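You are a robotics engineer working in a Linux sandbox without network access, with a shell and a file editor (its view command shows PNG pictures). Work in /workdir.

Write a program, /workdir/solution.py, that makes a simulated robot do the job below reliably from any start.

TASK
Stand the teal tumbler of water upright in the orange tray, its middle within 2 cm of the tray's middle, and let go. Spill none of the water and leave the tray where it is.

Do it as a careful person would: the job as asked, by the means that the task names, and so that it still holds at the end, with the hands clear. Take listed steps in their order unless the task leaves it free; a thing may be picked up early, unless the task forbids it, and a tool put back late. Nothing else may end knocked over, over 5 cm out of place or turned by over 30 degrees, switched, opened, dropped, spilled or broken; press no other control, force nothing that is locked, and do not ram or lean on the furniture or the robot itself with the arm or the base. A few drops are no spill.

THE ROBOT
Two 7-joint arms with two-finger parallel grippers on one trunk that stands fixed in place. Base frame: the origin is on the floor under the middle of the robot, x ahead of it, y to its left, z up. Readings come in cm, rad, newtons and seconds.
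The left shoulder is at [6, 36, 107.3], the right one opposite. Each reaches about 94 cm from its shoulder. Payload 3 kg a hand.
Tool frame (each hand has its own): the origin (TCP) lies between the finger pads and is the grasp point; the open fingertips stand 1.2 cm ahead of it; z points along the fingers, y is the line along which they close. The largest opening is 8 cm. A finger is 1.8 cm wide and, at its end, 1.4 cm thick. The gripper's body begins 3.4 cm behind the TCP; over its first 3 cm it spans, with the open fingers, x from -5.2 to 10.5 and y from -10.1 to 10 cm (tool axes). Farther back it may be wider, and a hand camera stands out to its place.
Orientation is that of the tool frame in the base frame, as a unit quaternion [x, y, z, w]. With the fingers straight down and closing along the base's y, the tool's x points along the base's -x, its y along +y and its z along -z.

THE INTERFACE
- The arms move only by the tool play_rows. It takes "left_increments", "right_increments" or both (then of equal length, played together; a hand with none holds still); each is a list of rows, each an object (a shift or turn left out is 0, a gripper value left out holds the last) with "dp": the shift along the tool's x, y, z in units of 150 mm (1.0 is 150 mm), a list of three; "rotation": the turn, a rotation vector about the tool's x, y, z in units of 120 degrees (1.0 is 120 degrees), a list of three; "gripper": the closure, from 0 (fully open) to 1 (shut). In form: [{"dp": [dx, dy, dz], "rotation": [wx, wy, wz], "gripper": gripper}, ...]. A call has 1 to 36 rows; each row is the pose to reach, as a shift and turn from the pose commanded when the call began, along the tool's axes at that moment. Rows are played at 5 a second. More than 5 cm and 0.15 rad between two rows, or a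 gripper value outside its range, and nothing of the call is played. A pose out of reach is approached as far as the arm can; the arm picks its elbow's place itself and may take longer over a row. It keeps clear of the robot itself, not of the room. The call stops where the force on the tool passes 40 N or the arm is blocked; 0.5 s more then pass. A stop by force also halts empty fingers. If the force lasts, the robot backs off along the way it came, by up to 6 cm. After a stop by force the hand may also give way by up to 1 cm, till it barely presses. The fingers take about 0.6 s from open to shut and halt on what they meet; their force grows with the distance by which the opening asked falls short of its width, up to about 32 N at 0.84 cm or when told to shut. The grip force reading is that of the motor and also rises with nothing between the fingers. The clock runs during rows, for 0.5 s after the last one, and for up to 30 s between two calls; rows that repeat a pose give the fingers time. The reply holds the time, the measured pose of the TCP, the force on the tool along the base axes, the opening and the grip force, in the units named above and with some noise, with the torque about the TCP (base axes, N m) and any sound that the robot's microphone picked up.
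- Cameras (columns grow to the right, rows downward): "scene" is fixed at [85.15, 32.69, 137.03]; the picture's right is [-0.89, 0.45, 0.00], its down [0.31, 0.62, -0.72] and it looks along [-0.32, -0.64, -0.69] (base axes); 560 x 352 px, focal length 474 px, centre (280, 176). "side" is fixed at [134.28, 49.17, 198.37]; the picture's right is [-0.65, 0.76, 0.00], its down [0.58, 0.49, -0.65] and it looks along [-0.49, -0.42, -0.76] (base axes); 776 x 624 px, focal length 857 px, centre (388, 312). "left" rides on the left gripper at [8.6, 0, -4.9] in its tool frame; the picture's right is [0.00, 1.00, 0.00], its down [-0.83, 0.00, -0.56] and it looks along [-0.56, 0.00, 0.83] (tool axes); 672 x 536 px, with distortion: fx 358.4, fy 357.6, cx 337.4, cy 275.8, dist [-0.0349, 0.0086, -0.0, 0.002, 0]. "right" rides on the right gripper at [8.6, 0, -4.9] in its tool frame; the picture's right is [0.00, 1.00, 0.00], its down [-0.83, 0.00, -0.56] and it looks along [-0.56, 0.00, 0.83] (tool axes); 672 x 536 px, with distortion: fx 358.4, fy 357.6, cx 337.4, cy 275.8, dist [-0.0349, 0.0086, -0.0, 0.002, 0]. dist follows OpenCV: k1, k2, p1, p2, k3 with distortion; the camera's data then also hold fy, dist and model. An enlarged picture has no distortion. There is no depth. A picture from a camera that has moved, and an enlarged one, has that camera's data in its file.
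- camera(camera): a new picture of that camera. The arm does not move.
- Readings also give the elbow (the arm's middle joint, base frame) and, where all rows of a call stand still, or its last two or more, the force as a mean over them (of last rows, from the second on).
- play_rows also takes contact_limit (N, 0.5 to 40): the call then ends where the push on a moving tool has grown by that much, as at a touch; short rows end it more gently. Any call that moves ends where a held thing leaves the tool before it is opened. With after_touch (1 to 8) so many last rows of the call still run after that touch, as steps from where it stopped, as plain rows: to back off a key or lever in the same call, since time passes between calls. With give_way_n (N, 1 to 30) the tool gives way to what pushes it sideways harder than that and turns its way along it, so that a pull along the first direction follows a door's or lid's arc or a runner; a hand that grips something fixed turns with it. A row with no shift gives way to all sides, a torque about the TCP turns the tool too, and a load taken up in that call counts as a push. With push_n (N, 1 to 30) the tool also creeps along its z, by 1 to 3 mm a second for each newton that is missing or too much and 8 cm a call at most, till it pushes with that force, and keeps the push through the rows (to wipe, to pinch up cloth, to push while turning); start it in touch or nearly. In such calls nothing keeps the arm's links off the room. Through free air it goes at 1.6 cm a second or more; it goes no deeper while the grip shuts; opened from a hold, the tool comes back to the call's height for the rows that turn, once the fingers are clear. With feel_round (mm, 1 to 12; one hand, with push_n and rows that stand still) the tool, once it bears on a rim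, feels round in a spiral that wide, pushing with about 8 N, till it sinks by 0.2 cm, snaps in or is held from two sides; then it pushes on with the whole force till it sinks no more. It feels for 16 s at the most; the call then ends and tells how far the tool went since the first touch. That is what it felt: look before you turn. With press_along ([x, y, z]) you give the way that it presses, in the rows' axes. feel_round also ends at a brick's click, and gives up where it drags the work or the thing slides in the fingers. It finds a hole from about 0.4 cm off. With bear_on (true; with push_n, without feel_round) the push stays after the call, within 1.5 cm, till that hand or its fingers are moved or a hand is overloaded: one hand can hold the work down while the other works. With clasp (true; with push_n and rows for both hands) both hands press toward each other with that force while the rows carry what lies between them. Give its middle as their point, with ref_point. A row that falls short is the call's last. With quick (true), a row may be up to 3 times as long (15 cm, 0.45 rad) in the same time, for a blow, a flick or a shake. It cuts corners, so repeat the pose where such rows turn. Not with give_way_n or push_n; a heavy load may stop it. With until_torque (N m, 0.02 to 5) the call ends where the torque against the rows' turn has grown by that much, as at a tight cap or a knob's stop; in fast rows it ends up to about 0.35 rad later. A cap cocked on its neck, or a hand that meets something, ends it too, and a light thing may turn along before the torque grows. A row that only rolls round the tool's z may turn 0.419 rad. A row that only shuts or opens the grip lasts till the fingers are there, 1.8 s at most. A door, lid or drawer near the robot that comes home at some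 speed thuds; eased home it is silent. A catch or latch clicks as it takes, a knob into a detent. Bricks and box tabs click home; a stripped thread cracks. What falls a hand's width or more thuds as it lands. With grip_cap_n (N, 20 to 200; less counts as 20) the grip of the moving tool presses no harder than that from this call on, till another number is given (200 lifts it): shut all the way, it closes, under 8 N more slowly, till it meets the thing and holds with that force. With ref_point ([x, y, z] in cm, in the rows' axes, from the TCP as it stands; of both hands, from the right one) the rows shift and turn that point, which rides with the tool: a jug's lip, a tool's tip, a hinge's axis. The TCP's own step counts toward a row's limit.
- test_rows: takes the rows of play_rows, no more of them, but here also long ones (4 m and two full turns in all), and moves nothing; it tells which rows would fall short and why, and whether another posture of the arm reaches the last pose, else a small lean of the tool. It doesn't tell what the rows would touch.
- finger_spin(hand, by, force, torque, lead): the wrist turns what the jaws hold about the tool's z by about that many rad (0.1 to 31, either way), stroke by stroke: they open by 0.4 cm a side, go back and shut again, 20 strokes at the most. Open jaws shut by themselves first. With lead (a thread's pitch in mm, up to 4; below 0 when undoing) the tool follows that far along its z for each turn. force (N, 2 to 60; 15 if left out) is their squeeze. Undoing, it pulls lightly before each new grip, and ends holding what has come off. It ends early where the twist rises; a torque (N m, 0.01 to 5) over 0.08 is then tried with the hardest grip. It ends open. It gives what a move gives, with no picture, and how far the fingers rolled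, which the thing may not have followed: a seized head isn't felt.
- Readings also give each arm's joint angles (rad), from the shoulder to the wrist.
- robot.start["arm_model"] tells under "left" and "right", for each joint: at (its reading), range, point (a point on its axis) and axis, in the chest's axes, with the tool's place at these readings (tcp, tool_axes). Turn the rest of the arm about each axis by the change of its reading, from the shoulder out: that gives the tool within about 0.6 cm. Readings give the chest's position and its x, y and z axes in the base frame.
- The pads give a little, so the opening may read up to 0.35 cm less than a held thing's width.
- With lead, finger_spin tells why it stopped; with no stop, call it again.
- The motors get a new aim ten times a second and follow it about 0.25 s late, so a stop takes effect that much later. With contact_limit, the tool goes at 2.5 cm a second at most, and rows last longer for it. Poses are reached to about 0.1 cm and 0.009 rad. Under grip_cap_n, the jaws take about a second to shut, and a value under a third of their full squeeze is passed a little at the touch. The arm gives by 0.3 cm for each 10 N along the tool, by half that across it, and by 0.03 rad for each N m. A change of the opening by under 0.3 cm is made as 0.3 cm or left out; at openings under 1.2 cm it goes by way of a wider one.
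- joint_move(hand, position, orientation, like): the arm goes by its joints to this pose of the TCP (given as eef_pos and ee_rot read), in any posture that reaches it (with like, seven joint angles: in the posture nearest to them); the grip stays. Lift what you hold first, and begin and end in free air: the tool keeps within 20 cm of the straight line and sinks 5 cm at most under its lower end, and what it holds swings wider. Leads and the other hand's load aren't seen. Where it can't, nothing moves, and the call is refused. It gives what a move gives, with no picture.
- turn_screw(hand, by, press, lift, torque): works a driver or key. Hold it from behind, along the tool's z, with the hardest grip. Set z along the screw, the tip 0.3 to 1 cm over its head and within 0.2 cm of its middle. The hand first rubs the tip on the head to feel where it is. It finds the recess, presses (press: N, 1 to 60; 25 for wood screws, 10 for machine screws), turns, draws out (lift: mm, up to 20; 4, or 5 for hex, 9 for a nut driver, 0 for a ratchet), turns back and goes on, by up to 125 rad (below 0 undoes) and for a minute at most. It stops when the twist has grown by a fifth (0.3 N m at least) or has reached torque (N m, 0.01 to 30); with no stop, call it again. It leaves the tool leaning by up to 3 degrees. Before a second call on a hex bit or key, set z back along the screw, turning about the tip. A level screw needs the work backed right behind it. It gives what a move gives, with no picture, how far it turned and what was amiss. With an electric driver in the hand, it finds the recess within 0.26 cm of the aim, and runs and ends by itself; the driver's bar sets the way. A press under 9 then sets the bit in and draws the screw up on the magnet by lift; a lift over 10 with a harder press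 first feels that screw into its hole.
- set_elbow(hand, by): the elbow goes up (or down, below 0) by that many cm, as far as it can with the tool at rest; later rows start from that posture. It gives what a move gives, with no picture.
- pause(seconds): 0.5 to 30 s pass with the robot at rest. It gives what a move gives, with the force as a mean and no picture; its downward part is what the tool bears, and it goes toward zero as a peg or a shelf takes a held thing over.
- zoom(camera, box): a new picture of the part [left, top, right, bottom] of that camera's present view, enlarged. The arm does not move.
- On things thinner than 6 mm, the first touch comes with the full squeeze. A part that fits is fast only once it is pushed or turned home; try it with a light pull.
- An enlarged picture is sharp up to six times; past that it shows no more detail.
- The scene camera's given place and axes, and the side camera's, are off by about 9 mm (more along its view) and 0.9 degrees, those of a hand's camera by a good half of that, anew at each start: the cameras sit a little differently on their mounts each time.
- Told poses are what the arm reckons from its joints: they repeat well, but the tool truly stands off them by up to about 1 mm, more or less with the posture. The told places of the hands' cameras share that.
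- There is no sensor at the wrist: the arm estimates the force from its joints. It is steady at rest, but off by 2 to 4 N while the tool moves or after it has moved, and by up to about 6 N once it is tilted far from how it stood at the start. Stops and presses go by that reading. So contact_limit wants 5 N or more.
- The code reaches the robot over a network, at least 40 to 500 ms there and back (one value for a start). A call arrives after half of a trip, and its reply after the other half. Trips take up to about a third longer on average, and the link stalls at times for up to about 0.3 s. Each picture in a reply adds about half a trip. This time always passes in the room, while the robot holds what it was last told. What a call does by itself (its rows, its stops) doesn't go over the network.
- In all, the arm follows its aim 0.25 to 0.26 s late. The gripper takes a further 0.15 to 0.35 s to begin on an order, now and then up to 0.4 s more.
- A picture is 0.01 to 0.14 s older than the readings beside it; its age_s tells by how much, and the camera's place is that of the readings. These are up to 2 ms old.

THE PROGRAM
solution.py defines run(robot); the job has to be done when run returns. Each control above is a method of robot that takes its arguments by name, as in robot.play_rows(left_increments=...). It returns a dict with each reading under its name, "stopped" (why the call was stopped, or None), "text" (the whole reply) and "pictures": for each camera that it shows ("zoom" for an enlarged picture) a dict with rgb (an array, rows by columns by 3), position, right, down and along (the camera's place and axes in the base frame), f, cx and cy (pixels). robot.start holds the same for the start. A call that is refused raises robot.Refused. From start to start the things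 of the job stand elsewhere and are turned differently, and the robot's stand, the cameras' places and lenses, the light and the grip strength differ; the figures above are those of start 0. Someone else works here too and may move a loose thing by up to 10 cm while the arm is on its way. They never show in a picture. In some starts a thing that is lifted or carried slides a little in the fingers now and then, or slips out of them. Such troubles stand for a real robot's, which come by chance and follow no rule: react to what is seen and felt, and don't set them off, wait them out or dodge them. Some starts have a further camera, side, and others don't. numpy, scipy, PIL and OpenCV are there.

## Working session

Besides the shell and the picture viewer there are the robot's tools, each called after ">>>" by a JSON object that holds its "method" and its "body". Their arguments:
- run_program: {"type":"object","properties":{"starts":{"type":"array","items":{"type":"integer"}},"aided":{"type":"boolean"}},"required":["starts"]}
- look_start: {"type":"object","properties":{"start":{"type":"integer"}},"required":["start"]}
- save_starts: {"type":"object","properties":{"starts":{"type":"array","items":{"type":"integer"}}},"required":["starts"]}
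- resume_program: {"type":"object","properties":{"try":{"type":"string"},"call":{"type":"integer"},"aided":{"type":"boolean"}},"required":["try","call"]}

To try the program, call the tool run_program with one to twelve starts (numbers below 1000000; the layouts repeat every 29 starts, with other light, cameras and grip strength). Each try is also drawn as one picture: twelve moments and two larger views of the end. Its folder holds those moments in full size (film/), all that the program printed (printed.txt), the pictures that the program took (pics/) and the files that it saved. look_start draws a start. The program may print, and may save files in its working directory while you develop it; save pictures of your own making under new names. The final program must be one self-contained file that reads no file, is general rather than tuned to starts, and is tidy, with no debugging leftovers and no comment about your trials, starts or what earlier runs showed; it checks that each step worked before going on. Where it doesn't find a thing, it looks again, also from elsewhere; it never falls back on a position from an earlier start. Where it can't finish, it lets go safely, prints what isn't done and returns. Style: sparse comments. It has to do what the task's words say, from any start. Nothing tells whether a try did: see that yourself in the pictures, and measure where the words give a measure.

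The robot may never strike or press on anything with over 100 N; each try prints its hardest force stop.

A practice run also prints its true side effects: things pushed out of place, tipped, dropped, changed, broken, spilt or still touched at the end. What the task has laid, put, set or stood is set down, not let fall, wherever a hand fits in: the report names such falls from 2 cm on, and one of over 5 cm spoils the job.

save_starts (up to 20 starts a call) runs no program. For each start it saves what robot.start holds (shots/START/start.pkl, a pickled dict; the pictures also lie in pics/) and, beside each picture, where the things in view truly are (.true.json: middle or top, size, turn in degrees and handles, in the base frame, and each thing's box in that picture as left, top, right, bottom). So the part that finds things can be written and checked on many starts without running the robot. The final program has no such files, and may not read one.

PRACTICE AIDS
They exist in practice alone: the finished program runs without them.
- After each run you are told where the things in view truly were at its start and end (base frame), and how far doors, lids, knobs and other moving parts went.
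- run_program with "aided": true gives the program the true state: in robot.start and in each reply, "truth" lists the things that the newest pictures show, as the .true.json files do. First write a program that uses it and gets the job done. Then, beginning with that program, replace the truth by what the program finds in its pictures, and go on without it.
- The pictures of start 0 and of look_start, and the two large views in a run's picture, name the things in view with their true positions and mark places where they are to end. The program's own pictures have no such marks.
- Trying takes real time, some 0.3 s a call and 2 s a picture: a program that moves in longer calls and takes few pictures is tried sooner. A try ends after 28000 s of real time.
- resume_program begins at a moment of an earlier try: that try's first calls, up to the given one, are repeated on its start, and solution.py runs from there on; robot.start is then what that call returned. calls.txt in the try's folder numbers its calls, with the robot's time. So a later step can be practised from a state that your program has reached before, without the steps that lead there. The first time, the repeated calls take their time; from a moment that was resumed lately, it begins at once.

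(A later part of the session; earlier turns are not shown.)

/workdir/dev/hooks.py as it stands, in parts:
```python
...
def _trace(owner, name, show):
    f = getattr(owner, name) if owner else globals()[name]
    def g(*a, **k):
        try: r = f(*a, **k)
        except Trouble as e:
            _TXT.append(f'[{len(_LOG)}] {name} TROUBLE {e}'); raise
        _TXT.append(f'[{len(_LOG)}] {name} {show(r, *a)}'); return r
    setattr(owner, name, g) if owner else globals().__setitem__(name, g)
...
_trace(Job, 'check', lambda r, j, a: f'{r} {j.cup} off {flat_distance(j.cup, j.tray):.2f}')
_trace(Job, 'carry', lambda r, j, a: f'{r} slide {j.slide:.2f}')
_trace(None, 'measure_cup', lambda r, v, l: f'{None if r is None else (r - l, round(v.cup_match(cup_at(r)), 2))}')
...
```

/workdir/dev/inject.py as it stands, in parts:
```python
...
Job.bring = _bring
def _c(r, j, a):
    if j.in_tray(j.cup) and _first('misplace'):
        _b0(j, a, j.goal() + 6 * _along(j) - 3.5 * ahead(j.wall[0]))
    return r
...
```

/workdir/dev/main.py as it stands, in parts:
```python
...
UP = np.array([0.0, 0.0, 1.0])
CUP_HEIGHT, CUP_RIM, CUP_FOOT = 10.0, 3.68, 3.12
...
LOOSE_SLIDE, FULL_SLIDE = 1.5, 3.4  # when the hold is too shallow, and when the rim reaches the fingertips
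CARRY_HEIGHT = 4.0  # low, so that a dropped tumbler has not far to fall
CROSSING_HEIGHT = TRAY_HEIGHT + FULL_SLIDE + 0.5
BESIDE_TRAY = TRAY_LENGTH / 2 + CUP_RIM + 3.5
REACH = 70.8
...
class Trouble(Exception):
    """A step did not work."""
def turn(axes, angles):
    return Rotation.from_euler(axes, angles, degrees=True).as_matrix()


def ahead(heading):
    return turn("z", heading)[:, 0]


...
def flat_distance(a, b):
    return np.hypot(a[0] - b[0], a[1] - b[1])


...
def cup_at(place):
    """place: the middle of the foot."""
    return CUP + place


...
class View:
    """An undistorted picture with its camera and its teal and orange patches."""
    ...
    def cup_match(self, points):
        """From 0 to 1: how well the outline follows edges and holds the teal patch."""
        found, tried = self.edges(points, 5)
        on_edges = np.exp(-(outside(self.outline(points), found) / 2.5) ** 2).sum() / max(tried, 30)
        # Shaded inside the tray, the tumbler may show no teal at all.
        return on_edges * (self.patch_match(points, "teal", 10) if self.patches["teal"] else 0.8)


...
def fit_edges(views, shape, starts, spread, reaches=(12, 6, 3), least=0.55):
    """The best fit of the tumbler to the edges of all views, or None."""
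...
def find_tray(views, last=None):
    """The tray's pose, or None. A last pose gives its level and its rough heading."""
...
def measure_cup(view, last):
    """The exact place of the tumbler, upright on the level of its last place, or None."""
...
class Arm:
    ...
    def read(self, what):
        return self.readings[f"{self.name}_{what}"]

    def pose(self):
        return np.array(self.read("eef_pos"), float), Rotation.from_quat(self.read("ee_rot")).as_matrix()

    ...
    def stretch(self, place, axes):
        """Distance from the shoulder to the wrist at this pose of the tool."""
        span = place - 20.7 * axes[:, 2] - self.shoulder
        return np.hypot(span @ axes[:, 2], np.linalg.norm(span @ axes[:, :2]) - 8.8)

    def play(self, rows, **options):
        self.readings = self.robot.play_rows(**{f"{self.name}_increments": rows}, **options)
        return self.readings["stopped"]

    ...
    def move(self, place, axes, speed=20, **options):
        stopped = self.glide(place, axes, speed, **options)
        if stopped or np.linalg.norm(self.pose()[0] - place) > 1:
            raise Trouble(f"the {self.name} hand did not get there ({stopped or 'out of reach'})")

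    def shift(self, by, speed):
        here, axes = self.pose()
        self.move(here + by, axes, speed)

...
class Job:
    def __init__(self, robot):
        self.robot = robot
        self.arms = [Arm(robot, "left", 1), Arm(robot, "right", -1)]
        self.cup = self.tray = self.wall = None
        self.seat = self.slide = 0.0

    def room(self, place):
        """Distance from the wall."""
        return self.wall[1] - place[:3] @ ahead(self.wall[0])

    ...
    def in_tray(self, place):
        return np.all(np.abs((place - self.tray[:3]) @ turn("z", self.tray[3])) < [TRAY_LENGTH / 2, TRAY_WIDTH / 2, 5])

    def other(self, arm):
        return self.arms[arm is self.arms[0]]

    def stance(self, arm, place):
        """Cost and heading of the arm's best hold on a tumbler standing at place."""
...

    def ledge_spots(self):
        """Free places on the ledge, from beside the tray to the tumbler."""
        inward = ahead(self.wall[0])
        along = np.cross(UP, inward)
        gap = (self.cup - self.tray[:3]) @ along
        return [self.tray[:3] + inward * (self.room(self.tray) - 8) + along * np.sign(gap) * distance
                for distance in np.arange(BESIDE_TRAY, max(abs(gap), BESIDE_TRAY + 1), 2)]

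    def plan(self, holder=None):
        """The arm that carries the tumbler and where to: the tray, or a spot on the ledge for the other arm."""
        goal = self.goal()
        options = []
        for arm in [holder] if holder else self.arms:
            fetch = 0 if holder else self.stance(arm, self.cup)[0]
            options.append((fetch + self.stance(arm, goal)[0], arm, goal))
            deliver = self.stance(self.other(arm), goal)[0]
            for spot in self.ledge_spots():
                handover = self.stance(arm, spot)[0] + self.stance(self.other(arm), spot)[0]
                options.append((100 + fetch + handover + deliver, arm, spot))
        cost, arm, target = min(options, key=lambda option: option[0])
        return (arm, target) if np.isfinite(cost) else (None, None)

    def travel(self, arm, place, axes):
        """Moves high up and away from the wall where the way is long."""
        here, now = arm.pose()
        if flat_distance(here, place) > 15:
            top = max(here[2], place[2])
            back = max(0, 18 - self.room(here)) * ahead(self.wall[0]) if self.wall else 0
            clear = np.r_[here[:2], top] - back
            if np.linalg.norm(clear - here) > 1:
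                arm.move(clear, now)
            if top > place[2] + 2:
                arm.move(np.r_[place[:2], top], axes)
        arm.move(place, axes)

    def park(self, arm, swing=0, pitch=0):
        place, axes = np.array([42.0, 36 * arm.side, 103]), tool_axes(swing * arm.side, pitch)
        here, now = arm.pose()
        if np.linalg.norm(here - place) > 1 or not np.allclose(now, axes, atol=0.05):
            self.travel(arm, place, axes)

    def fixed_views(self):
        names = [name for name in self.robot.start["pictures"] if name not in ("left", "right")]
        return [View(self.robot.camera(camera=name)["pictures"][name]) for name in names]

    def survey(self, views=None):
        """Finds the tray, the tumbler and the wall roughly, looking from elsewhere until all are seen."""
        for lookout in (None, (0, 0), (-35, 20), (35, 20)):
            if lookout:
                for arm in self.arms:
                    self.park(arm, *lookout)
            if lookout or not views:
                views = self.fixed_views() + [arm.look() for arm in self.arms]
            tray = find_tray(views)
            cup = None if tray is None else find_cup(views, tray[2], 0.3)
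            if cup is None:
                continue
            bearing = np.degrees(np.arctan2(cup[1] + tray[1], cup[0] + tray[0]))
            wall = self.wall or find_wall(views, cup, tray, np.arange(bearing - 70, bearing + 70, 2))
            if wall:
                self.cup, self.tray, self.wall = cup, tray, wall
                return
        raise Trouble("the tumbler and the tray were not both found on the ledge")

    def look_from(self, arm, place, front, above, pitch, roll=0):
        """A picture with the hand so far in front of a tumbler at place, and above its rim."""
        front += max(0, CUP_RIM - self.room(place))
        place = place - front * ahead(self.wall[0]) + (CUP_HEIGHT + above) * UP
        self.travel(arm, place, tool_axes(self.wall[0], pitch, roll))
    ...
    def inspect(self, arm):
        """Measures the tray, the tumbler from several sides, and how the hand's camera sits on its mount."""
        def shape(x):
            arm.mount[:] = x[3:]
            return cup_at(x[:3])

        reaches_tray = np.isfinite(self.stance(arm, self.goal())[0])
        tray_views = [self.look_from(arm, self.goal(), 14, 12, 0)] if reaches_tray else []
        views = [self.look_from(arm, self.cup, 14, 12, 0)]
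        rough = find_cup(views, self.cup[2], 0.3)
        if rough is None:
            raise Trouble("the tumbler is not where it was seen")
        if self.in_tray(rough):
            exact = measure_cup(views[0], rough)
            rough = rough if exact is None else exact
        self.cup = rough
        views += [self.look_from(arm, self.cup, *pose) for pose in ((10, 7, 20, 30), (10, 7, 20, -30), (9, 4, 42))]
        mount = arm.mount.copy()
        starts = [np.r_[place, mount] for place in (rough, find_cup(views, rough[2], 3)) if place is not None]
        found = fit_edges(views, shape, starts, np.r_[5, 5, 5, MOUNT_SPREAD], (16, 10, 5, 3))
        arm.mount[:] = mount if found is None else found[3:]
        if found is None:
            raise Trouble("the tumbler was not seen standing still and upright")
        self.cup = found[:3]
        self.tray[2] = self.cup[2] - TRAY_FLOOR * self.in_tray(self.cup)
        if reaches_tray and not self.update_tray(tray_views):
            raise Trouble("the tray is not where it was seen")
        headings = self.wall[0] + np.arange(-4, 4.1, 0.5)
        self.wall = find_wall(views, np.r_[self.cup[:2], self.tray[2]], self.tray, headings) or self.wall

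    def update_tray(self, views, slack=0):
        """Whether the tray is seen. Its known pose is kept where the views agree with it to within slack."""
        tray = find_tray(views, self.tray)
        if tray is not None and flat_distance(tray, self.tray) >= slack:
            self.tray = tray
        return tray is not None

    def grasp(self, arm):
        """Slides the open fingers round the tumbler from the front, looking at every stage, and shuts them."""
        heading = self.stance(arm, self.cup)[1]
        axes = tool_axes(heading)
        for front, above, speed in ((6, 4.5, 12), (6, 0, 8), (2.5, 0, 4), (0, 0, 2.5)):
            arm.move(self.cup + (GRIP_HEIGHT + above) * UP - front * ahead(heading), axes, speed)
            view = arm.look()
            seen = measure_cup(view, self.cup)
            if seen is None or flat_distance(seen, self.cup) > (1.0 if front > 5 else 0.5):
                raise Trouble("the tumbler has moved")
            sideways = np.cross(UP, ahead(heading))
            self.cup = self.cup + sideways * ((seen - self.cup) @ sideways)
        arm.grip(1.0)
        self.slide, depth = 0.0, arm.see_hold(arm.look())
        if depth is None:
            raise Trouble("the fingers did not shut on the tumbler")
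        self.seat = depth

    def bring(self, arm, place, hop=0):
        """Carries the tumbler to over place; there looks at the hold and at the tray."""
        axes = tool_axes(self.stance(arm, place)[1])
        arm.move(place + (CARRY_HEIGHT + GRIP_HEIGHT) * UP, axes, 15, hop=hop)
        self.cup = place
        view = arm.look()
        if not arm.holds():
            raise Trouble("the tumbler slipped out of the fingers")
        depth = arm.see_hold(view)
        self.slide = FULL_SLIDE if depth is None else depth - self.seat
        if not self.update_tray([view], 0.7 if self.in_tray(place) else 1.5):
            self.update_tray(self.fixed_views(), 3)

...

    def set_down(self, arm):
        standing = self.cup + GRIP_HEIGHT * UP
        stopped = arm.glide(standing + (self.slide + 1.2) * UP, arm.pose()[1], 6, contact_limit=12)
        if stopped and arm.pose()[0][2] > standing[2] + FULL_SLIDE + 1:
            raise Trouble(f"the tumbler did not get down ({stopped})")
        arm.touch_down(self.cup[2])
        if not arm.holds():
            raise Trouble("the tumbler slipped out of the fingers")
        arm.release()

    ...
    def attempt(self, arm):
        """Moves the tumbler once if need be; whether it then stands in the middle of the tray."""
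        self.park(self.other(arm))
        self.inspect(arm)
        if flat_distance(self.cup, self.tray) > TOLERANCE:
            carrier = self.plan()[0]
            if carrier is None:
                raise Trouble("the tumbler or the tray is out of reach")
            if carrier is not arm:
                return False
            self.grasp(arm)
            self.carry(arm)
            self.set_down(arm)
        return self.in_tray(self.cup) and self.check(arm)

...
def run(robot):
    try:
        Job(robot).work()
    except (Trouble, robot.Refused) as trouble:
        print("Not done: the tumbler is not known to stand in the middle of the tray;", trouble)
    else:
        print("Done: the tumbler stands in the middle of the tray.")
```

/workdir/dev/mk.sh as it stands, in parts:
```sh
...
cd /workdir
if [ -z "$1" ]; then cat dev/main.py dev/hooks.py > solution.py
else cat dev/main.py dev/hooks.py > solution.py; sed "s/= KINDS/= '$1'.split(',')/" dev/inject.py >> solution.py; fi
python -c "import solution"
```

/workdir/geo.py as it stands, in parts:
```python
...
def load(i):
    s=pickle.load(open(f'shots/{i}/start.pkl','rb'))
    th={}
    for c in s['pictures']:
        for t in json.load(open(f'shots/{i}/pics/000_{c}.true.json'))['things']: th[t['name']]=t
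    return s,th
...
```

```bash
cd /workdir; for s in 19 11 2; do echo == $s; grep -v -E "hold \[|plan " runs/017_start$s/trace.txt | grep -v "measure_cup (a" | cut -c1-170; done
```

```text
== 19
[0] find_tray 3 [ 80.08 -10.57  65.71  45.8 ]
[0] survey cup [ 53.51 -37.04  65.32] tray [ 80.08 -10.57  65.71  45.8 ] wall [-45.62  74.42]
[18] find_tray 1 [80.83 -9.64 65.1  44.53] dev 1.19
[18] inspect right cup [ 54.19 -36.81  65.08] room 10.8 tray [80.83 -9.64 65.1  44.53] wall [-45.12  75.17] mount [ 0.53  0.02 -0.9   0.58  0.13  0.09]
[33] see_hold 7.7654333925048755 w 7.15 F 17.2 at [ 54.14 -36.75  73.02]
[33] grasp [ 54.21 -36.79  65.08]
*** inject tray_near
[34] find_tray 1 [ 79.68 -10.43  65.1   45.79] dev 9.37
[38] see_hold 10.367213708408238 w 7.26 F 15.1 at [ 67.31 -27.76  77.03]
[38] find_tray 1 None
[39] find_tray 1 [ 79.43 -10.67  65.1   46.17] dev 0.35
[39] bring [ 67.32 -27.75  65.1 ] slide 2.60
*** inject put_back
[39] carry TROUBLE injected
   call 42 stopped: stopped in row 14 (right hand): the force on the tool changed by as much as was asked; the
   call 43 stopped: stopped in row 7 (right hand): the force on the tool changed by as much as was asked; the 
[43] touch_down height over level 2.60
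[45] set_down [ 67.32 -27.75  65.1 ] slide 2.60
[45] recover [ 62.33 -22.75  81.69]
[50] find_tray 3 [80.83 -9.88 65.28 45.41]
[50] survey cup [ 67.16 -27.63  65.3 ] tray [80.83 -9.88 65.28 45.41] wall [-45.12  75.17]
[66] find_tray 1 [80.84 -9.7  65.15 44.41] dev 0.17
[66] inspect right cup [ 67.31 -27.81  65.13] room 7.8 tray [80.84 -9.7  65.15 44.41] wall [-45.62  74.78] mount [ 0.56  0.17 -0.96  0.34  0.11 -0.03]
[81] see_hold 7.5814088719519255 w 7.08 F 16.8 at [ 67.33 -27.86  72.96]
[81] grasp [ 67.31 -27.8   65.13]
[82] find_tray 1 [ 79.33 -10.77  65.15  46.14] dev 1.85
[86] see_hold 7.6159889007581345 w 7.08 F 16.6 at [ 66.85 -28.05  77.08]
[86] find_tray 1 [81.51 -9.62 65.15 43.98] dev 2.47
[86] bring [ 66.85 -28.01  65.15] slide 0.03
[89] see_hold 7.614582156697724 w 7.08 F 16.8 at [ 68.51 -26.35  77.03]
[89] find_tray 1 [82.09 -9.67 65.14 41.13] dev 0.58
[89] bring [ 68.54 -26.36  65.15] slide 0.03
[92] see_hold 7.6173395504955135 w 7.02 F 15.1 at [81.43 -9.55 77.32]
[92] find_tray 1 [80.95 -9.34 65.22 43.28] dev 0.63
[92] bring [81.51 -9.62 65.55] slide 0.04
[92] carry None slide 0.04
*** inject misplace
[95] see_hold 7.580845839528369 w 7.02 F 14.5 at [83.38 -2.9  77.46]
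[95] find_tray 1 [81.01 -9.19 65.18 44.23] dev 0.66
[95] bring [83.35 -2.92 65.55] slide -0.00
   call 97 stopped: stopped in row 19 (right hand): the force on the tool changed by as much as was asked; the
[97] touch_down height over level -0.05
[99] set_down [83.35 -2.92 65.55] slide -0.00
[102] find_tray 1 [80.79 -9.89 65.16 44.32] dev 0.77
[102] check False [83.45 -2.99 65.72] off 7.39
[108] inspect TROUBLE the tumbler is not where it was seen
[109] recover [73.68  6.96 87.72]
[114] find_tray 3 [ 80.65 -10.03  65.57  44.11]
[115] survey TROUBLE the right hand did not get there (out of reach)
clock 158.0
== 11
[0] find_tray 3 [66.28 33.68 65.61 90.65]
[0] survey cup [ 70.98 -11.49  65.58] tray [66.28 33.68 65.61 90.65] wall [-0.82 80.55]
[17] find_tray 1 [66.72 33.29 65.1  91.38] dev 0.58
[17] inspect left cup [ 70.61 -12.51  65.07] room 9.5 tray [66.72 33.29 65.1  91.38] wall [ 0.18 80.07] mount [-0.25  0.35  0.1  -0.1   0.09  0.87]
[32] see_hold 7.691379184027585 w 7.18 F 18.3 at [ 70.67 -12.51  72.89]
[32] grasp [ 70.61 -12.52  65.07]
*** inject tray_near
[33] find_tray 1 None
[37] see_hold 7.707401606735475 w 7.18 F 18.2 at [71.88 20.35 76.86]
[37] find_tray 1 [65.97 36.87 65.1  95.58] dev 4.48
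[37] bring [72.01 20.33 65.1 ] slide 0.02
*** inject put_back
[37] carry TROUBLE injected
   call 40 stopped: stopped in row 21 (left hand): the force on the tool changed by as much as was asked; the 
[40] touch_down height over level -0.10
[42] set_down [72.01 20.33 65.1 ] slide 0.02
[43] recover [63.54 20.34 80.07]
[48] find_tray 3 [66.26 37.23 65.19 96.2 ]
[48] survey cup [72.34 20.3  65.04] tray [66.26 37.23 65.19 96.2 ] wall [ 0.18 80.07]
[64] find_tray 1 [66.01 37.16 65.3  95.92] dev 0.26
[64] inspect left cup [71.9  20.29 65.31] room 7.9 tray [66.01 37.16 65.3  95.92] wall [-0.32 79.65] mount [-0.39  0.91  0.01 -1.13 -0.18  0.84]
[79] see_hold 7.619617098379348 w 7.22 F 18.7 at [71.89 20.26 73.18]
[79] grasp [71.9  20.23 65.31]
[80] find_tray 1 [66.47 39.45 65.3  95.34] dev 2.33
[84] see_hold 7.6307572161846124 w 7.22 F 18.0 at [71.73 16.22 77.18]
[84] find_tray 1 [67.59 38.91 65.3  88.27] dev 2.35
[84] bring [71.74 16.15 65.3 ] slide 0.01
[87] see_hold 7.61850852829194 w 7.22 F 18.0 at [71.77 17.86 77.18]
[87] find_tray 1 [66.29 37.46 65.3  94.82] dev 1.95
[87] bring [71.75 17.9  65.3 ] slide -0.00
[90] see_hold 7.632303612198051 w 7.22 F 17.4 at [71.76 16.42 77.17]
[90] find_tray 1 [67.37 38.67 65.29 89.64] dev 1.62
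[90] bring [71.74 16.45 65.3 ] slide 0.01
[93] see_hold 7.612377041653295 w 7.22 F 18.4 at [71.7  17.69 77.23]
[93] find_tray 1 [66.37 37.52 65.29 94.8 ] dev 1.52
[93] bring [71.75 17.67 65.29] slide -0.01
[96] see_hold 7.62900629731398 w 7.22 F 18.1 at [71.75 16.53 77.14]
[96] find_tray 1 [67.04 38.51 65.29 91.11] dev 1.20
[96] bring [71.74 16.51 65.29] slide 0.01
[99] see_hold 7.660785464700196 w 7.22 F 18.0 at [66.31 37.45 77.66]
[99] find_tray 1 [65.97 36.95 65.36 95.57] dev 0.69
[99] bring [66.37 37.52 65.69] slide 0.04
[99] carry None slide 0.04
*** inject misplace
[102] see_hold 7.6437976955759614 w 7.22 F 18.0 at [62.89 43.49 77.62]
[102] find_tray 1 [65.91 37.19 65.29 94.56] dev 0.56
[102] bring [62.91 43.54 65.69] slide 0.02
   call 104 stopped: stopped in row 17 (left hand): the force on the tool changed by as much as was asked; the 
[104] touch_down height over level 0.01
[106] set_down [62.91 43.54 65.69] slide 0.02
[109] find_tray 1 [66.17 37.08 65.28 95.96] dev 0.48
[109] check False [62.93 43.67 65.75] off 7.34
[124] find_tray 1 [66.01 37.09 65.15 96.03] dev 0.15
[124] inspect left cup [63.   43.61 65.55] room 16.5 tray [66.01 37.09 65.15 96.03] wall [ 0.18 79.68] mount [-0.26  0.68  0.13 -0.85  0.12  0.88]
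[139] see_hold 7.910322719084963 w 7.2 F 18.0 at [63.   43.59 73.48]
[139] grasp [63.   43.59 65.55]
[143] see_hold 7.763042934620849 w 7.2 F 18.4 at [66.07 37.08 77.37]
[143] find_tray 1 [65.87 36.81 65.21 96.33] dev 0.31
[143] bring [66.01 37.09 65.55] slide -0.15
[143] carry None slide -0.15
   call 145 stopped: stopped in row 16 (left hand): the force on the tool changed by as much as was asked; the 
[145] touch_down height over level 0.03
[147] set_down [66.01 37.09 65.55] slide -0.15
[150] find_tray 1 [65.96 37.03 65.15 95.97] dev 0.08
[150] check True [65.96 37.11 65.6 ] off 0.08
clock 260.7
== 2
[0] find_tray 3 [68.52 34.75 65.37 89.18]
[0] survey cup [74.83 13.   65.26] tray [68.52 34.75 65.37 89.18] wall [ 0.42 79.03]
[17] find_tray 1 [68.99 35.25 65.26 89.43] dev 0.68
[17] inspect left cup [75.47 13.39 65.27] room 4.5 tray [68.99 35.25 65.26 89.43] wall [-0.08 79.94] mount [ 0.24  0.51  1.23 -0.42  0.17  0.21]
[32] see_hold 7.874300470733458 w 7.18 F 18.4 at [75.4  13.43 73.19]
[32] grasp [75.47 13.42 65.27]
*** inject tray_near
[33] find_tray 1 [68.59 35.05 65.25 89.39] dev 8.21
[37] see_hold 7.864115503729937 w 7.18 F 17.4 at [72.01 14.06 77.17]
[37] find_tray 1 [69.82 36.   65.25 84.75] dev 1.56
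[37] bring [71.96 14.07 65.25] slide -0.01
*** inject put_back
[37] carry TROUBLE injected
   call 40 stopped: stopped in row 17 (left hand): the force on the tool changed by as much as was asked; the 
[40] touch_down height over level 0.05
[42] set_down [71.96 14.07 65.25] slide -0.01
[43] recover [63.39 14.   80.16]
[48] find_tray 3 [68.73 35.21 65.24 90.84]
[48] survey cup [71.82 14.11 65.26] tray [68.73 35.21 65.24 90.84] wall [-0.08 79.94]
[64] find_tray 1 [68.97 35.32 65.27 89.51] dev 0.26
[64] inspect left cup [71.91 13.96 65.28] room 7.9 tray [68.97 35.32 65.27 89.51] wall [-0.08 79.77] mount [ 0.08  0.77  1.06 -0.97 -0.14  0.24]
[79] see_hold 7.5718704229135625 w 7.17 F 17.3 at [71.95 13.9  73.11]
[79] grasp [71.91 13.95 65.28]
[80] find_tray 1 [68.57 35.07 65.26 89.31] dev 0.47
   call 81 stopped: stopped in row 5 (left hand): the held thing left the tool; the commanded pose is now the 
[81] carry TROUBLE the left hand did not get there (stopped in row 5 (left hand): the held thing left the tool; the commanded pose is now the measured one)
[84] recover [70.46 13.92 80.33]
[89] find_tray 3 [68.5  35.55 65.51 90.19]
[89] survey cup [72.13 15.1  65.46] tray [68.5  35.55 65.51 90.19] wall [-0.08 79.77]
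[105] find_tray 1 [68.95 35.29 65.28 89.51] dev 0.52
[105] inspect left cup [72.14 15.14 65.29] room 7.5 tray [68.95 35.29 65.28 89.51] wall [-0.08 79.6 ] mount [ 0.14  0.73  1.09 -0.88 -0.03  0.12]
[120] see_hold 7.689320866169608 w 7.06 F 18.0 at [72.1  15.13 73.21]
[120] grasp [72.14 15.1  65.29]
[121] find_tray 1 [68.57 35.19 65.27 89.4 ] dev 0.39
[125] see_hold 7.6601110516059245 w 7.06 F 18.1 at [71.63 14.31 77.16]
[125] find_tray 1 [69.91 36.13 65.27 84.55] dev 1.27
[125] bring [71.62 14.31 65.28] slide -0.03
[128] see_hold 7.687314159236826 w 7.06 F 18.0 at [69.07 35.3  77.49]
[128] find_tray 1 [68.78 35.35 65.35 88.97] dev 0.18
[128] bring [68.95 35.29 65.68] slide -0.00
[128] carry None slide -0.00
*** inject misplace
[131] see_hold 7.6748451647962135 w 7.06 F 18.1 at [65.39 41.28 77.6 ]
[131] find_tray 1 [68.86 35.35 65.27 86.92] dev 0.10
[131] bring [65.46 41.3  65.68] slide -0.01
   call 133 stopped: stopped in row 18 (left hand): the force on the tool changed by as much as was asked; the 
[133] touch_down height over level 0.04
[135] set_down [65.46 41.3  65.68] slide -0.01
[138] find_tray 1 [69.04 35.21 65.27 89.41] dev 0.12
[138] check False [65.43 41.23 65.69] off 7.02
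[153] find_tray 1 [68.86 35.3  65.35 89.56] dev 0.20
[153] inspect left cup [65.45 41.29 65.76] room 14.2 tray [68.86 35.3  65.35 89.56] wall [-0.58 79.2 ] mount [ 0.18  0.76  0.96 -0.93  0.01  0.22]
[168] see_hold 7.888942661851836 w 7.07 F 17.2 at [65.49 41.3  73.69]
[168] grasp [65.45 41.24 65.76]
[172] see_hold 7.6976238206396 w 7.07 F 17.8 at [68.89 35.21 77.62]
[172] find_tray 1 [68.7  35.22 65.4  89.09] dev 0.18
[172] bring [68.86 35.3  65.75] slide -0.19
[172] carry None slide -0.19
   call 174 stopped: stopped in row 16 (left hand): the force on the tool changed by as much as was asked; the 
[174] touch_down height over level 0.04
[176] set_down [68.86 35.3  65.75] slide -0.19
[179] find_tray 1 [68.87 35.35 65.35 89.63] dev 0.05
[179] check True [68.76 35.4  65.79] off 0.12
clock 229.3
```

View /workdir/runs/017_start11/film.png

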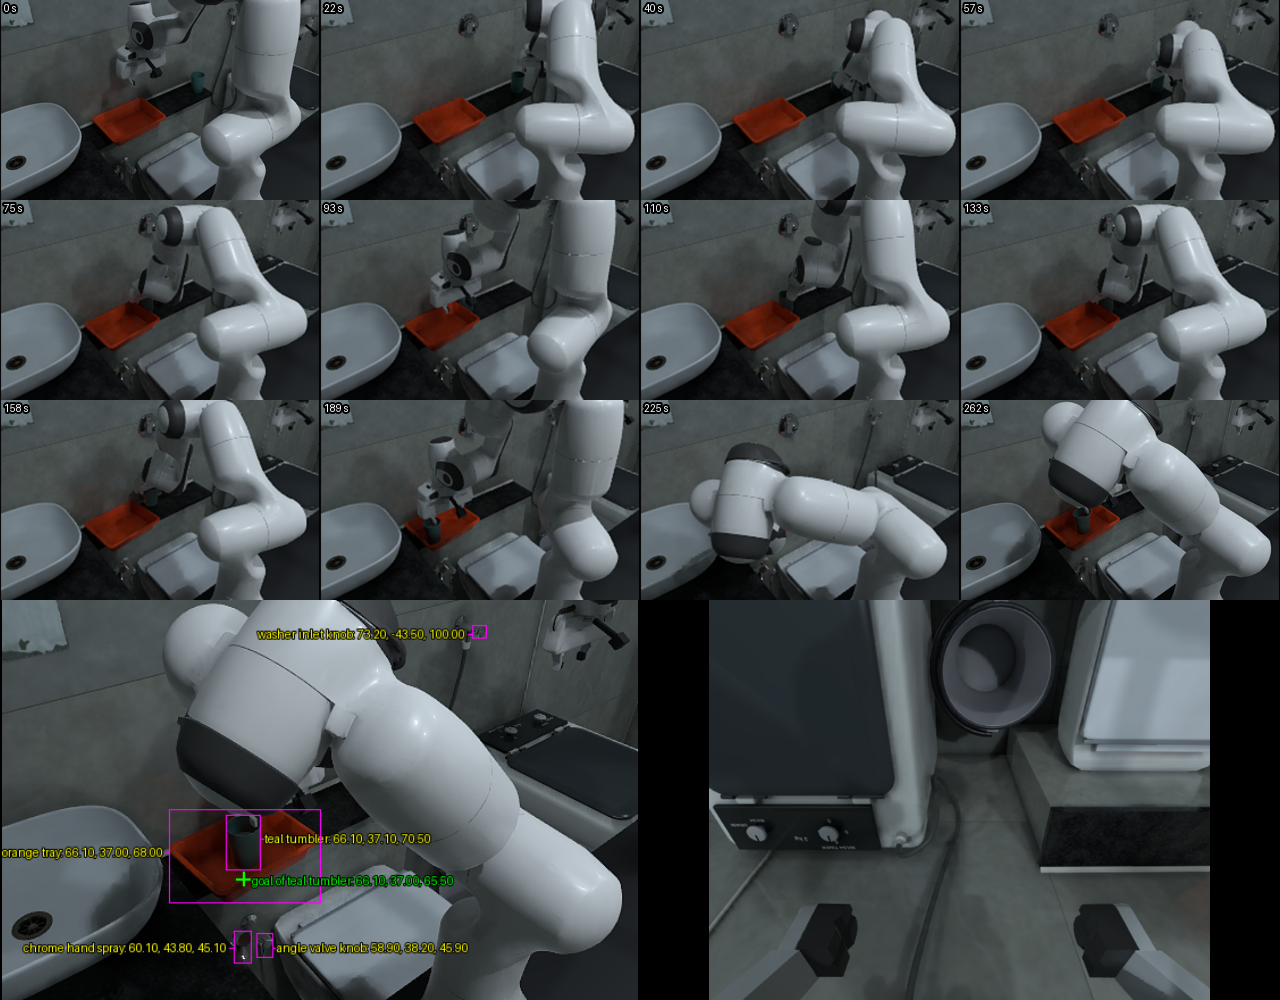

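View /workdir/runs/017_start19/film.png

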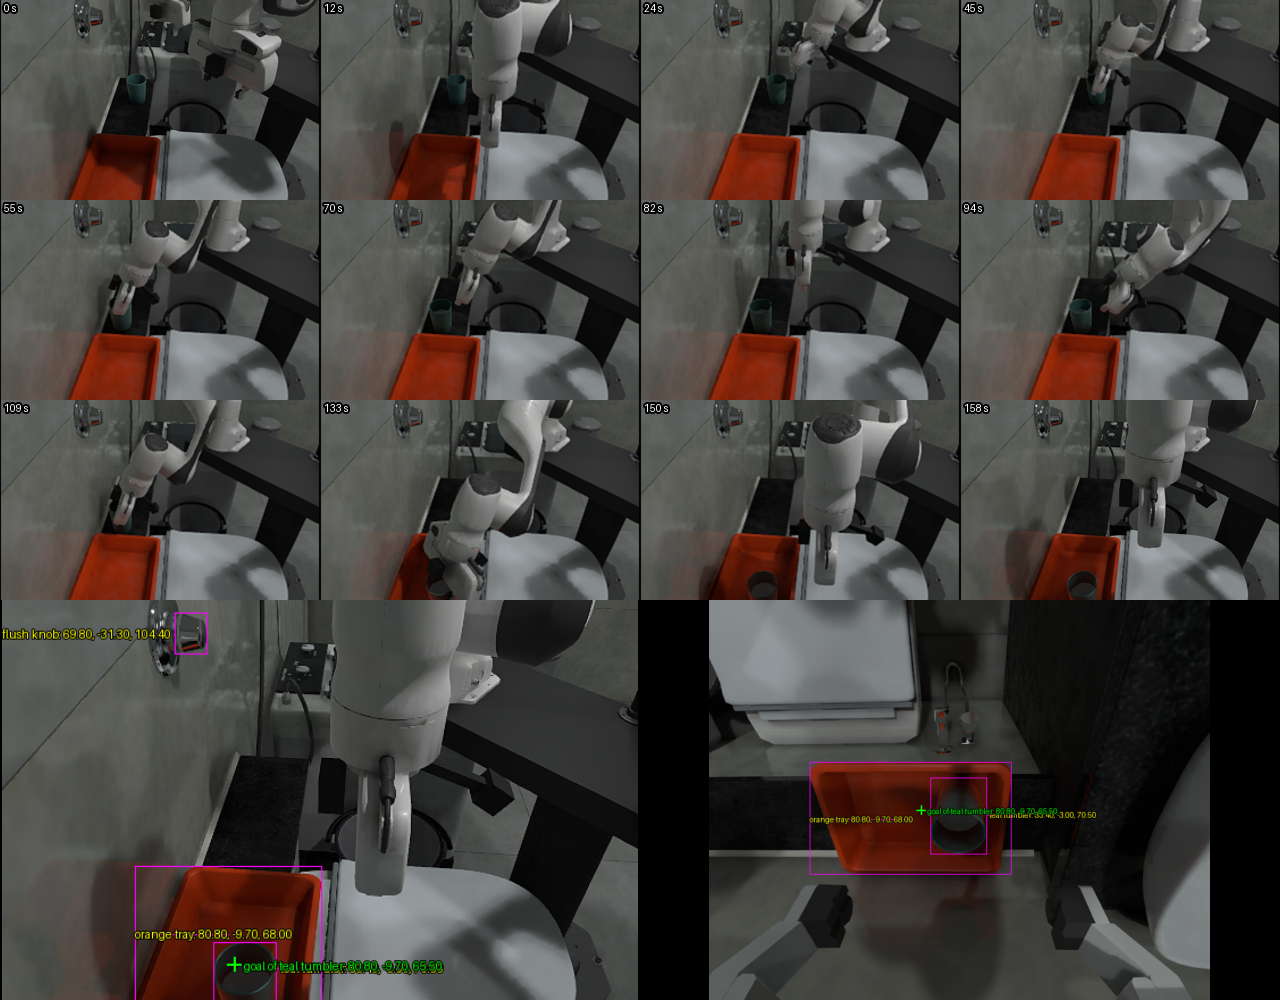

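```bash
cd /workdir; python - <<'E'
s=open('dev/main.py').read()
def rep(a,b):
    global s
    assert s.count(a)==1,(a,s.count(a))
    s=s.replace(a,b)
def between(a,b,new):
    global s
    i=s.index(a); j=s.index(b,i)
    s=s[:i]+new+s[j:]

rep('''    def play(self, rows, **options):''','''    def reachable(self, place, axes):
        """The place, drawn toward the shoulder as far as need be."""
        for _ in range(15):
            if self.stretch(place, axes) > REACH:
                place = place + (self.shoulder - place) * [0.01, 0.01, 0]
        return place

    def play(self, rows, **options):''')
rep('''        self.cup = self.tray = self.wall = None
''','''        self.cup = self.tray = self.sighting = self.wall = None
''')
between('    def ledge_spots(self):','    def park(','''    def ledge_spots(self):
        """Free places on the ledge, from beside the tray to the tumbler."""
        inward = ahead(self.wall[0])
        along = np.cross(UP, inward)
        gap = (self.cup - self.tray[:3]) @ along
        return [self.tray[:3] + inward * (self.room(self.tray) - 8) + along * np.sign(gap) * distance
                for distance in np.arange(BESIDE_TRAY, max(abs(gap), BESIDE_TRAY + 1), 2)]

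    def tray_spots(self):
        """Places all over the tray's floor, those nearest to the tumbler's last place first."""
        spots = [self.goal() + turn("z", self.tray[3]) @ [x, y, 0]
                 for x in np.arange(-8, 8.1, 2) for y in np.arange(-4, 4.1, 2)]
        return sorted(spots, key=lambda spot: flat_distance(spot, self.cup))

    def plan(self):
        """The arm that carries the tumbler and where to: the tray, or a spot on the ledge for the other arm."""
        goal = self.goal()
        options = []
        for arm in self.arms:
            fetch = self.stance(arm, self.cup)[0]
            options.append((fetch + self.stance(arm, goal)[0], arm, goal))
            deliver = self.stance(self.other(arm), goal)[0]
            for spot in [] if self.in_tray(self.cup) else self.ledge_spots():
                handover = self.stance(arm, spot)[0] + self.stance(self.other(arm), spot)[0]
                options.append((100 + fetch + handover + deliver, arm, spot))
        cost, arm, target = min(options, key=lambda option: option[0])
        return (arm, target) if np.isfinite(cost) else (None, None)

    def travel(self, arm, place, axes):
        """Moves high up and away from the wall where the way is long."""
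        here, now = arm.pose()
        if flat_distance(here, place) > 15:
            top = max(here[2], place[2])
            back = max(0, 18 - self.room(here)) * ahead(self.wall[0]) if self.wall else 0
            clear = arm.reachable(np.r_[here[:2], top] - back, now)
            if np.linalg.norm(clear - here) > 1:
                arm.move(clear, now)
            if top > place[2] + 2:
                arm.move(arm.reachable(np.r_[place[:2], top], axes), axes)
        arm.move(arm.reachable(place, axes), axes)

''')
rep('''                self.cup, self.tray, self.wall = cup, tray, wall
                return
        raise Trouble("the tumbler and the tray were not both found on the ledge")
''','''                self.cup, self.tray, self.wall = cup, tray, wall
                return
        if tray is None or not self.wall:
            raise Trouble("the tumbler and the tray were not both found on the ledge")
        # Shaded inside the tray, the tumbler may show no teal at all, so that is where to look closely.
        self.tray = tray
        self.cup = self.goal()
''')
rep('''        # Shaded inside the tray, the tumbler may show no teal at all.
''','')
rep('''        if rough is None:
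            raise Trouble("the tumbler is not where it was seen")
        if self.in_tray(rough):
            exact = measure_cup(views[0], rough)
            rough = rough if exact is None else exact
''','''        if self.in_tray(self.cup if rough is None else rough):
            rough = fit_edges(views, cup_at, self.tray_spots(), [5, 5, 0.07])
        if rough is None:
            raise Trouble("the tumbler was not seen standing where it was expected")
''')
between('    def update_tray(','    def grasp(','''    def update_tray(self, views, slack=0):
        """Whether the tray is seen. Its known pose is kept where the views agree with it to within slack."""
        tray = find_tray(views, self.tray)
        if tray is not None and flat_distance(tray, self.tray) >= slack:
            self.tray = tray
        return tray is not None

    def watch_tray(self):
        """Objects if the fixed cameras show the tray neither where it was measured nor where they last showed it."""
        last, self.sighting = self.sighting, find_tray(self.fixed_views(), self.tray)
        if self.sighting is not None and flat_distance(self.sighting, self.tray) > 2.5:
            if last is None or flat_distance(self.sighting, last) > 1.5:
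                raise Trouble("the tray seems to have moved")

''')
between('''        if not self.update_tray([view], 0.7''','    def set_down(','''        if self.in_tray(place):
            self.update_tray([view], 0.7)
        elif (tray := find_tray([view], self.tray)) is None:
            self.watch_tray()
        elif flat_distance(tray, self.tray) > 3:
            raise Trouble("the tray seems to have moved")

    def carry(self, arm, target):
        """Takes the tumbler to over its target, or only up to the tray if the hold has become too shallow."""
        self.watch_tray()
        off_wall = max(0, CUP_RIM + 1.5 - self.room(self.cup)) * ahead(self.wall[0])
        arm.shift(CARRY_HEIGHT * UP - off_wall, 7)
        if self.in_tray(self.cup) == self.in_tray(target):
            self.bring(arm, target)
        else:
            beside = self.ledge_spots()[0]
            if flat_distance(self.cup, beside) > 1:
                self.bring(arm, beside)
            if self.slide < LOOSE_SLIDE:
                self.bring(arm, target, hop=CROSSING_HEIGHT - CARRY_HEIGHT)
        if self.in_tray(self.cup) and flat_distance(self.cup, self.tray) > 0.3:
            self.bring(arm, self.goal())

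''')
rep('''            carrier = self.plan()[0]
''','''            carrier, target = self.plan()
''')
rep('''            self.carry(arm)
''','''            self.carry(arm, target)
''')
open('dev/main.py','w').write(s)

h=open('dev/hooks.py').read()
h=h.replace("_trace(Job, 'carry', lambda r, j, a:","_trace(Job, 'carry', lambda r, j, a, t:")
open('dev/hooks.py','w').write(h)
h=open('dev/inject.py').read()
h=h.replace("def _c(r, j, a):","def _c(r, j, a, t):")
open('dev/inject.py','w').write(h)
E
python --version
cat > dev/t_intray.py <<'E'
import sys, pickle, time, glob, re, numpy as np
sys.path.insert(0,'dev')
import main as M
from scipy.spatial.transform import Rotation
np.set_printoptions(precision=2, suppress=True)
class R: start={}
def one(run):
    s,L=pickle.load(open(run+'/log.pkl','rb'))
    tr=open(run+'/trace.txt').read()
    m=re.findall(r'inspect \w+ cup .* tray \[(.*?)\] wall \[(.*?)\]',tr)
    if not m: return
    tray=np.array(m[-1][0].split(),float); wall=np.array(m[-1][1].split(),float)
    out=[]
    for i,(n,k,r) in enumerate(L):
        if n!='camera' or k['camera'] not in('left','right') or L[i-1][0]!='pause': continue
        a=k['camera']; p=np.array(L[i-1][2][a+'_eef_pos']); ax=Rotation.from_quat(L[i-1][2][a+'_ee_rot']).as_matrix()
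        if abs(ax[2,2])<0.999 or p[2]>90: continue
        j=M.Job(R); j.tray=tray; j.wall=tuple(wall)
        aim=p+14*M.ahead(wall[0])-22*M.UP
        if not j.in_tray(aim): continue
        j.cup=j.goal()
        v=M.View(r['pictures'][a],(p,ax))
        t=time.time(); f=M.fit_edges([v],M.cup_at,j.tray_spots(),[5,5,0.07])
        out.append(f'{run[5:]} call {i+1} teal {len(v.patches["teal"])} aim {aim[:2]} -> {f} {"" if f is None else round(v.cup_match(M.cup_at(f)),2)} {time.time()-t:.1f}s')
    return '\n'.join(out[:7])
from multiprocessing import Pool
with Pool(8) as P:
    for o in P.imap(one,sorted(sum((glob.glob(f'runs/{x}*') for x in sys.argv[1:]),[]))): print(o)
E
nproc; OMP_NUM_THREADS=1 python dev/t_intray.py 015 016 017
```

```text
Python 3.13.15
2
015_start102 call 6 teal 1 aim [68.96 34.83] -> None  1.9s
015_start102 call 52 teal 1 aim [68.56 35.11] -> None  5.7s
015_start102 call 55 teal 1 aim [67.14 28.97] -> None  3.7s
015_start102 call 75 teal 1 aim [68.76 35.08] -> None  4.1s
015_start102 call 78 teal 1 aim [68.59 29.67] -> None  1.7s
015_start102 call 98 teal 1 aim [68.79 35.08] -> None  1.3s
015_start102 call 101 teal 1 aim [68.34 29.45] -> None  1.0s
015_start109 call 5 teal 0 aim [69.1  41.22] -> [71.44 48.05 65.7 ] 0.56 2.0s
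015_start109 call 48 teal 1 aim [69.   40.24] -> [69.23 41.17 65.97] 0.89 0.1s
015_start112 call 5 teal 1 aim [69.27 35.11] -> None  2.2s
015_start112 call 48 teal 1 aim [68.92 35.41] -> [69.18 35.45 65.64] 0.93 0.1s
015_start19 call 6 teal 0 aim [ 80.33 -10.31] -> [ 82.06 -10.59  65.62] 0.61 2.9s
015_start19 call 49 teal 2 aim [80.76 -9.68] -> [79.85 -8.96 65.6 ] 0.79 4.3s
015_start4 call 44 teal 1 aim [67.9  29.98] -> None  2.2s
015_start4 call 84 teal 1 aim [69.02 30.28] -> [69.08 30.6  65.68] 0.93 0.1s
015_start7 call 6 teal 0 aim [83.47 -6.03] -> [85.67 -8.19 65.55] 0.56 3.0s
015_start7 call 49 teal 2 aim [83.09 -5.73] -> [83.31 -6.12 65.46] 0.65 4.8s
016_start12 call 6 teal 1 aim [72.85 11.79] -> None  3.1s
016_start12 call 47 teal 1 aim [71.71 11.77] -> None  3.2s
016_start12 call 96 teal 1 aim [72.95 12.18] -> None  2.0s
016_start12 call 139 teal 1 aim [72.83 12.42] -> None  1.8s
016_start12 call 157 teal 1 aim [72.34 11.84] -> None  1.3s
016_start12 call 198 teal 1 aim [72.13 11.91] -> None  1.3s
016_start12 call 240 teal 1 aim [68.62 17.88] -> [69.69 17.23 65.37] 0.75 2.2s
016_start3 call 5 teal 0 aim [73.21 30.19] -> None  1.6s
016_start3 call 45 teal 1 aim [73.9  30.37] -> None  1.6s
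016_start3 call 100 teal 1 aim [74.02 30.31] -> None  1.0s
016_start3 call 148 teal 1 aim [70.63 36.19] -> [71.12 35.85 65.8 ] 0.78 2.0s
016_start3 call 151 teal 1 aim [74.18 30.17] -> [70.81 36.11 65.81] 0.74 2.1s
016_start3 call 154 teal 1 aim [70.76 36.16] -> [71.04 35.83 65.79] 0.77 3.0s
016_start3 call 193 teal 1 aim [74.32 30.48] -> [74.67 29.94 65.87] 0.66 2.8s
017_start11 call 5 teal 0 aim [66.23 33.89] -> None  3.0s
017_start11 call 52 teal 1 aim [66.35 37.13] -> None  1.9s
017_start11 call 109 teal 2 aim [62.89 43.65] -> [62.68 43.86 65.64] 0.89 1.1s
017_start11 call 112 teal 1 aim [66.12 37.18] -> [62.78 43.91 65.64] 0.96 0.6s
017_start11 call 115 teal 1 aim [63.  43.8] -> [62.66 43.82 65.64] 0.91 1.4s
017_start11 call 150 teal 1 aim [65.97 36.99] -> [65.71 37.32 65.62] 0.92 0.0s
017_start19 call 6 teal 0 aim [ 80.11 -10.61] -> [ 82.18 -10.69  65.55] 0.61 1.6s
017_start19 call 54 teal 1 aim [ 80.73 -10.  ] -> None  3.2s
017_start19 call 102 teal 0 aim [83.34 -3.05] -> [80.5  -6.62 65.54] 0.63 3.5s
017_start19 call 105 teal 5 aim [80.76 -9.85] -> [84.55 -4.74 65.6 ] 0.73 2.6s
017_start19 call 108 teal 0 aim [83.47 -3.05] -> [ 76.61 -11.36  65.55] 0.61 2.7s
017_start19 call 114 teal 0 aim [83.47 -3.05] -> [78.85 -7.38 65.55] 0.62 1.4s
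017_start2 call 5 teal 1 aim [68.5  34.47] -> None  1.7s
017_start2 call 52 teal 1 aim [68.75 35.04] -> None  1.1s
017_start2 call 93 teal 1 aim [68.52 35.44] -> None  1.4s
017_start2 call 138 teal 1 aim [65.5  41.16] -> [65.61 40.87 65.79] 0.74 3.4s
017_start2 call 141 teal 1 aim [69.03 35.04] -> [65.43 41.17 65.86] 0.74 1.6s
017_start2 call 144 teal 1 aim [65.44 41.12] -> [65.68 40.9  65.79] 0.75 2.3s
017_start2 call 179 teal 1 aim [68.92 35.27] -> [68.92 35.01 65.84] 0.68 1.8s
```

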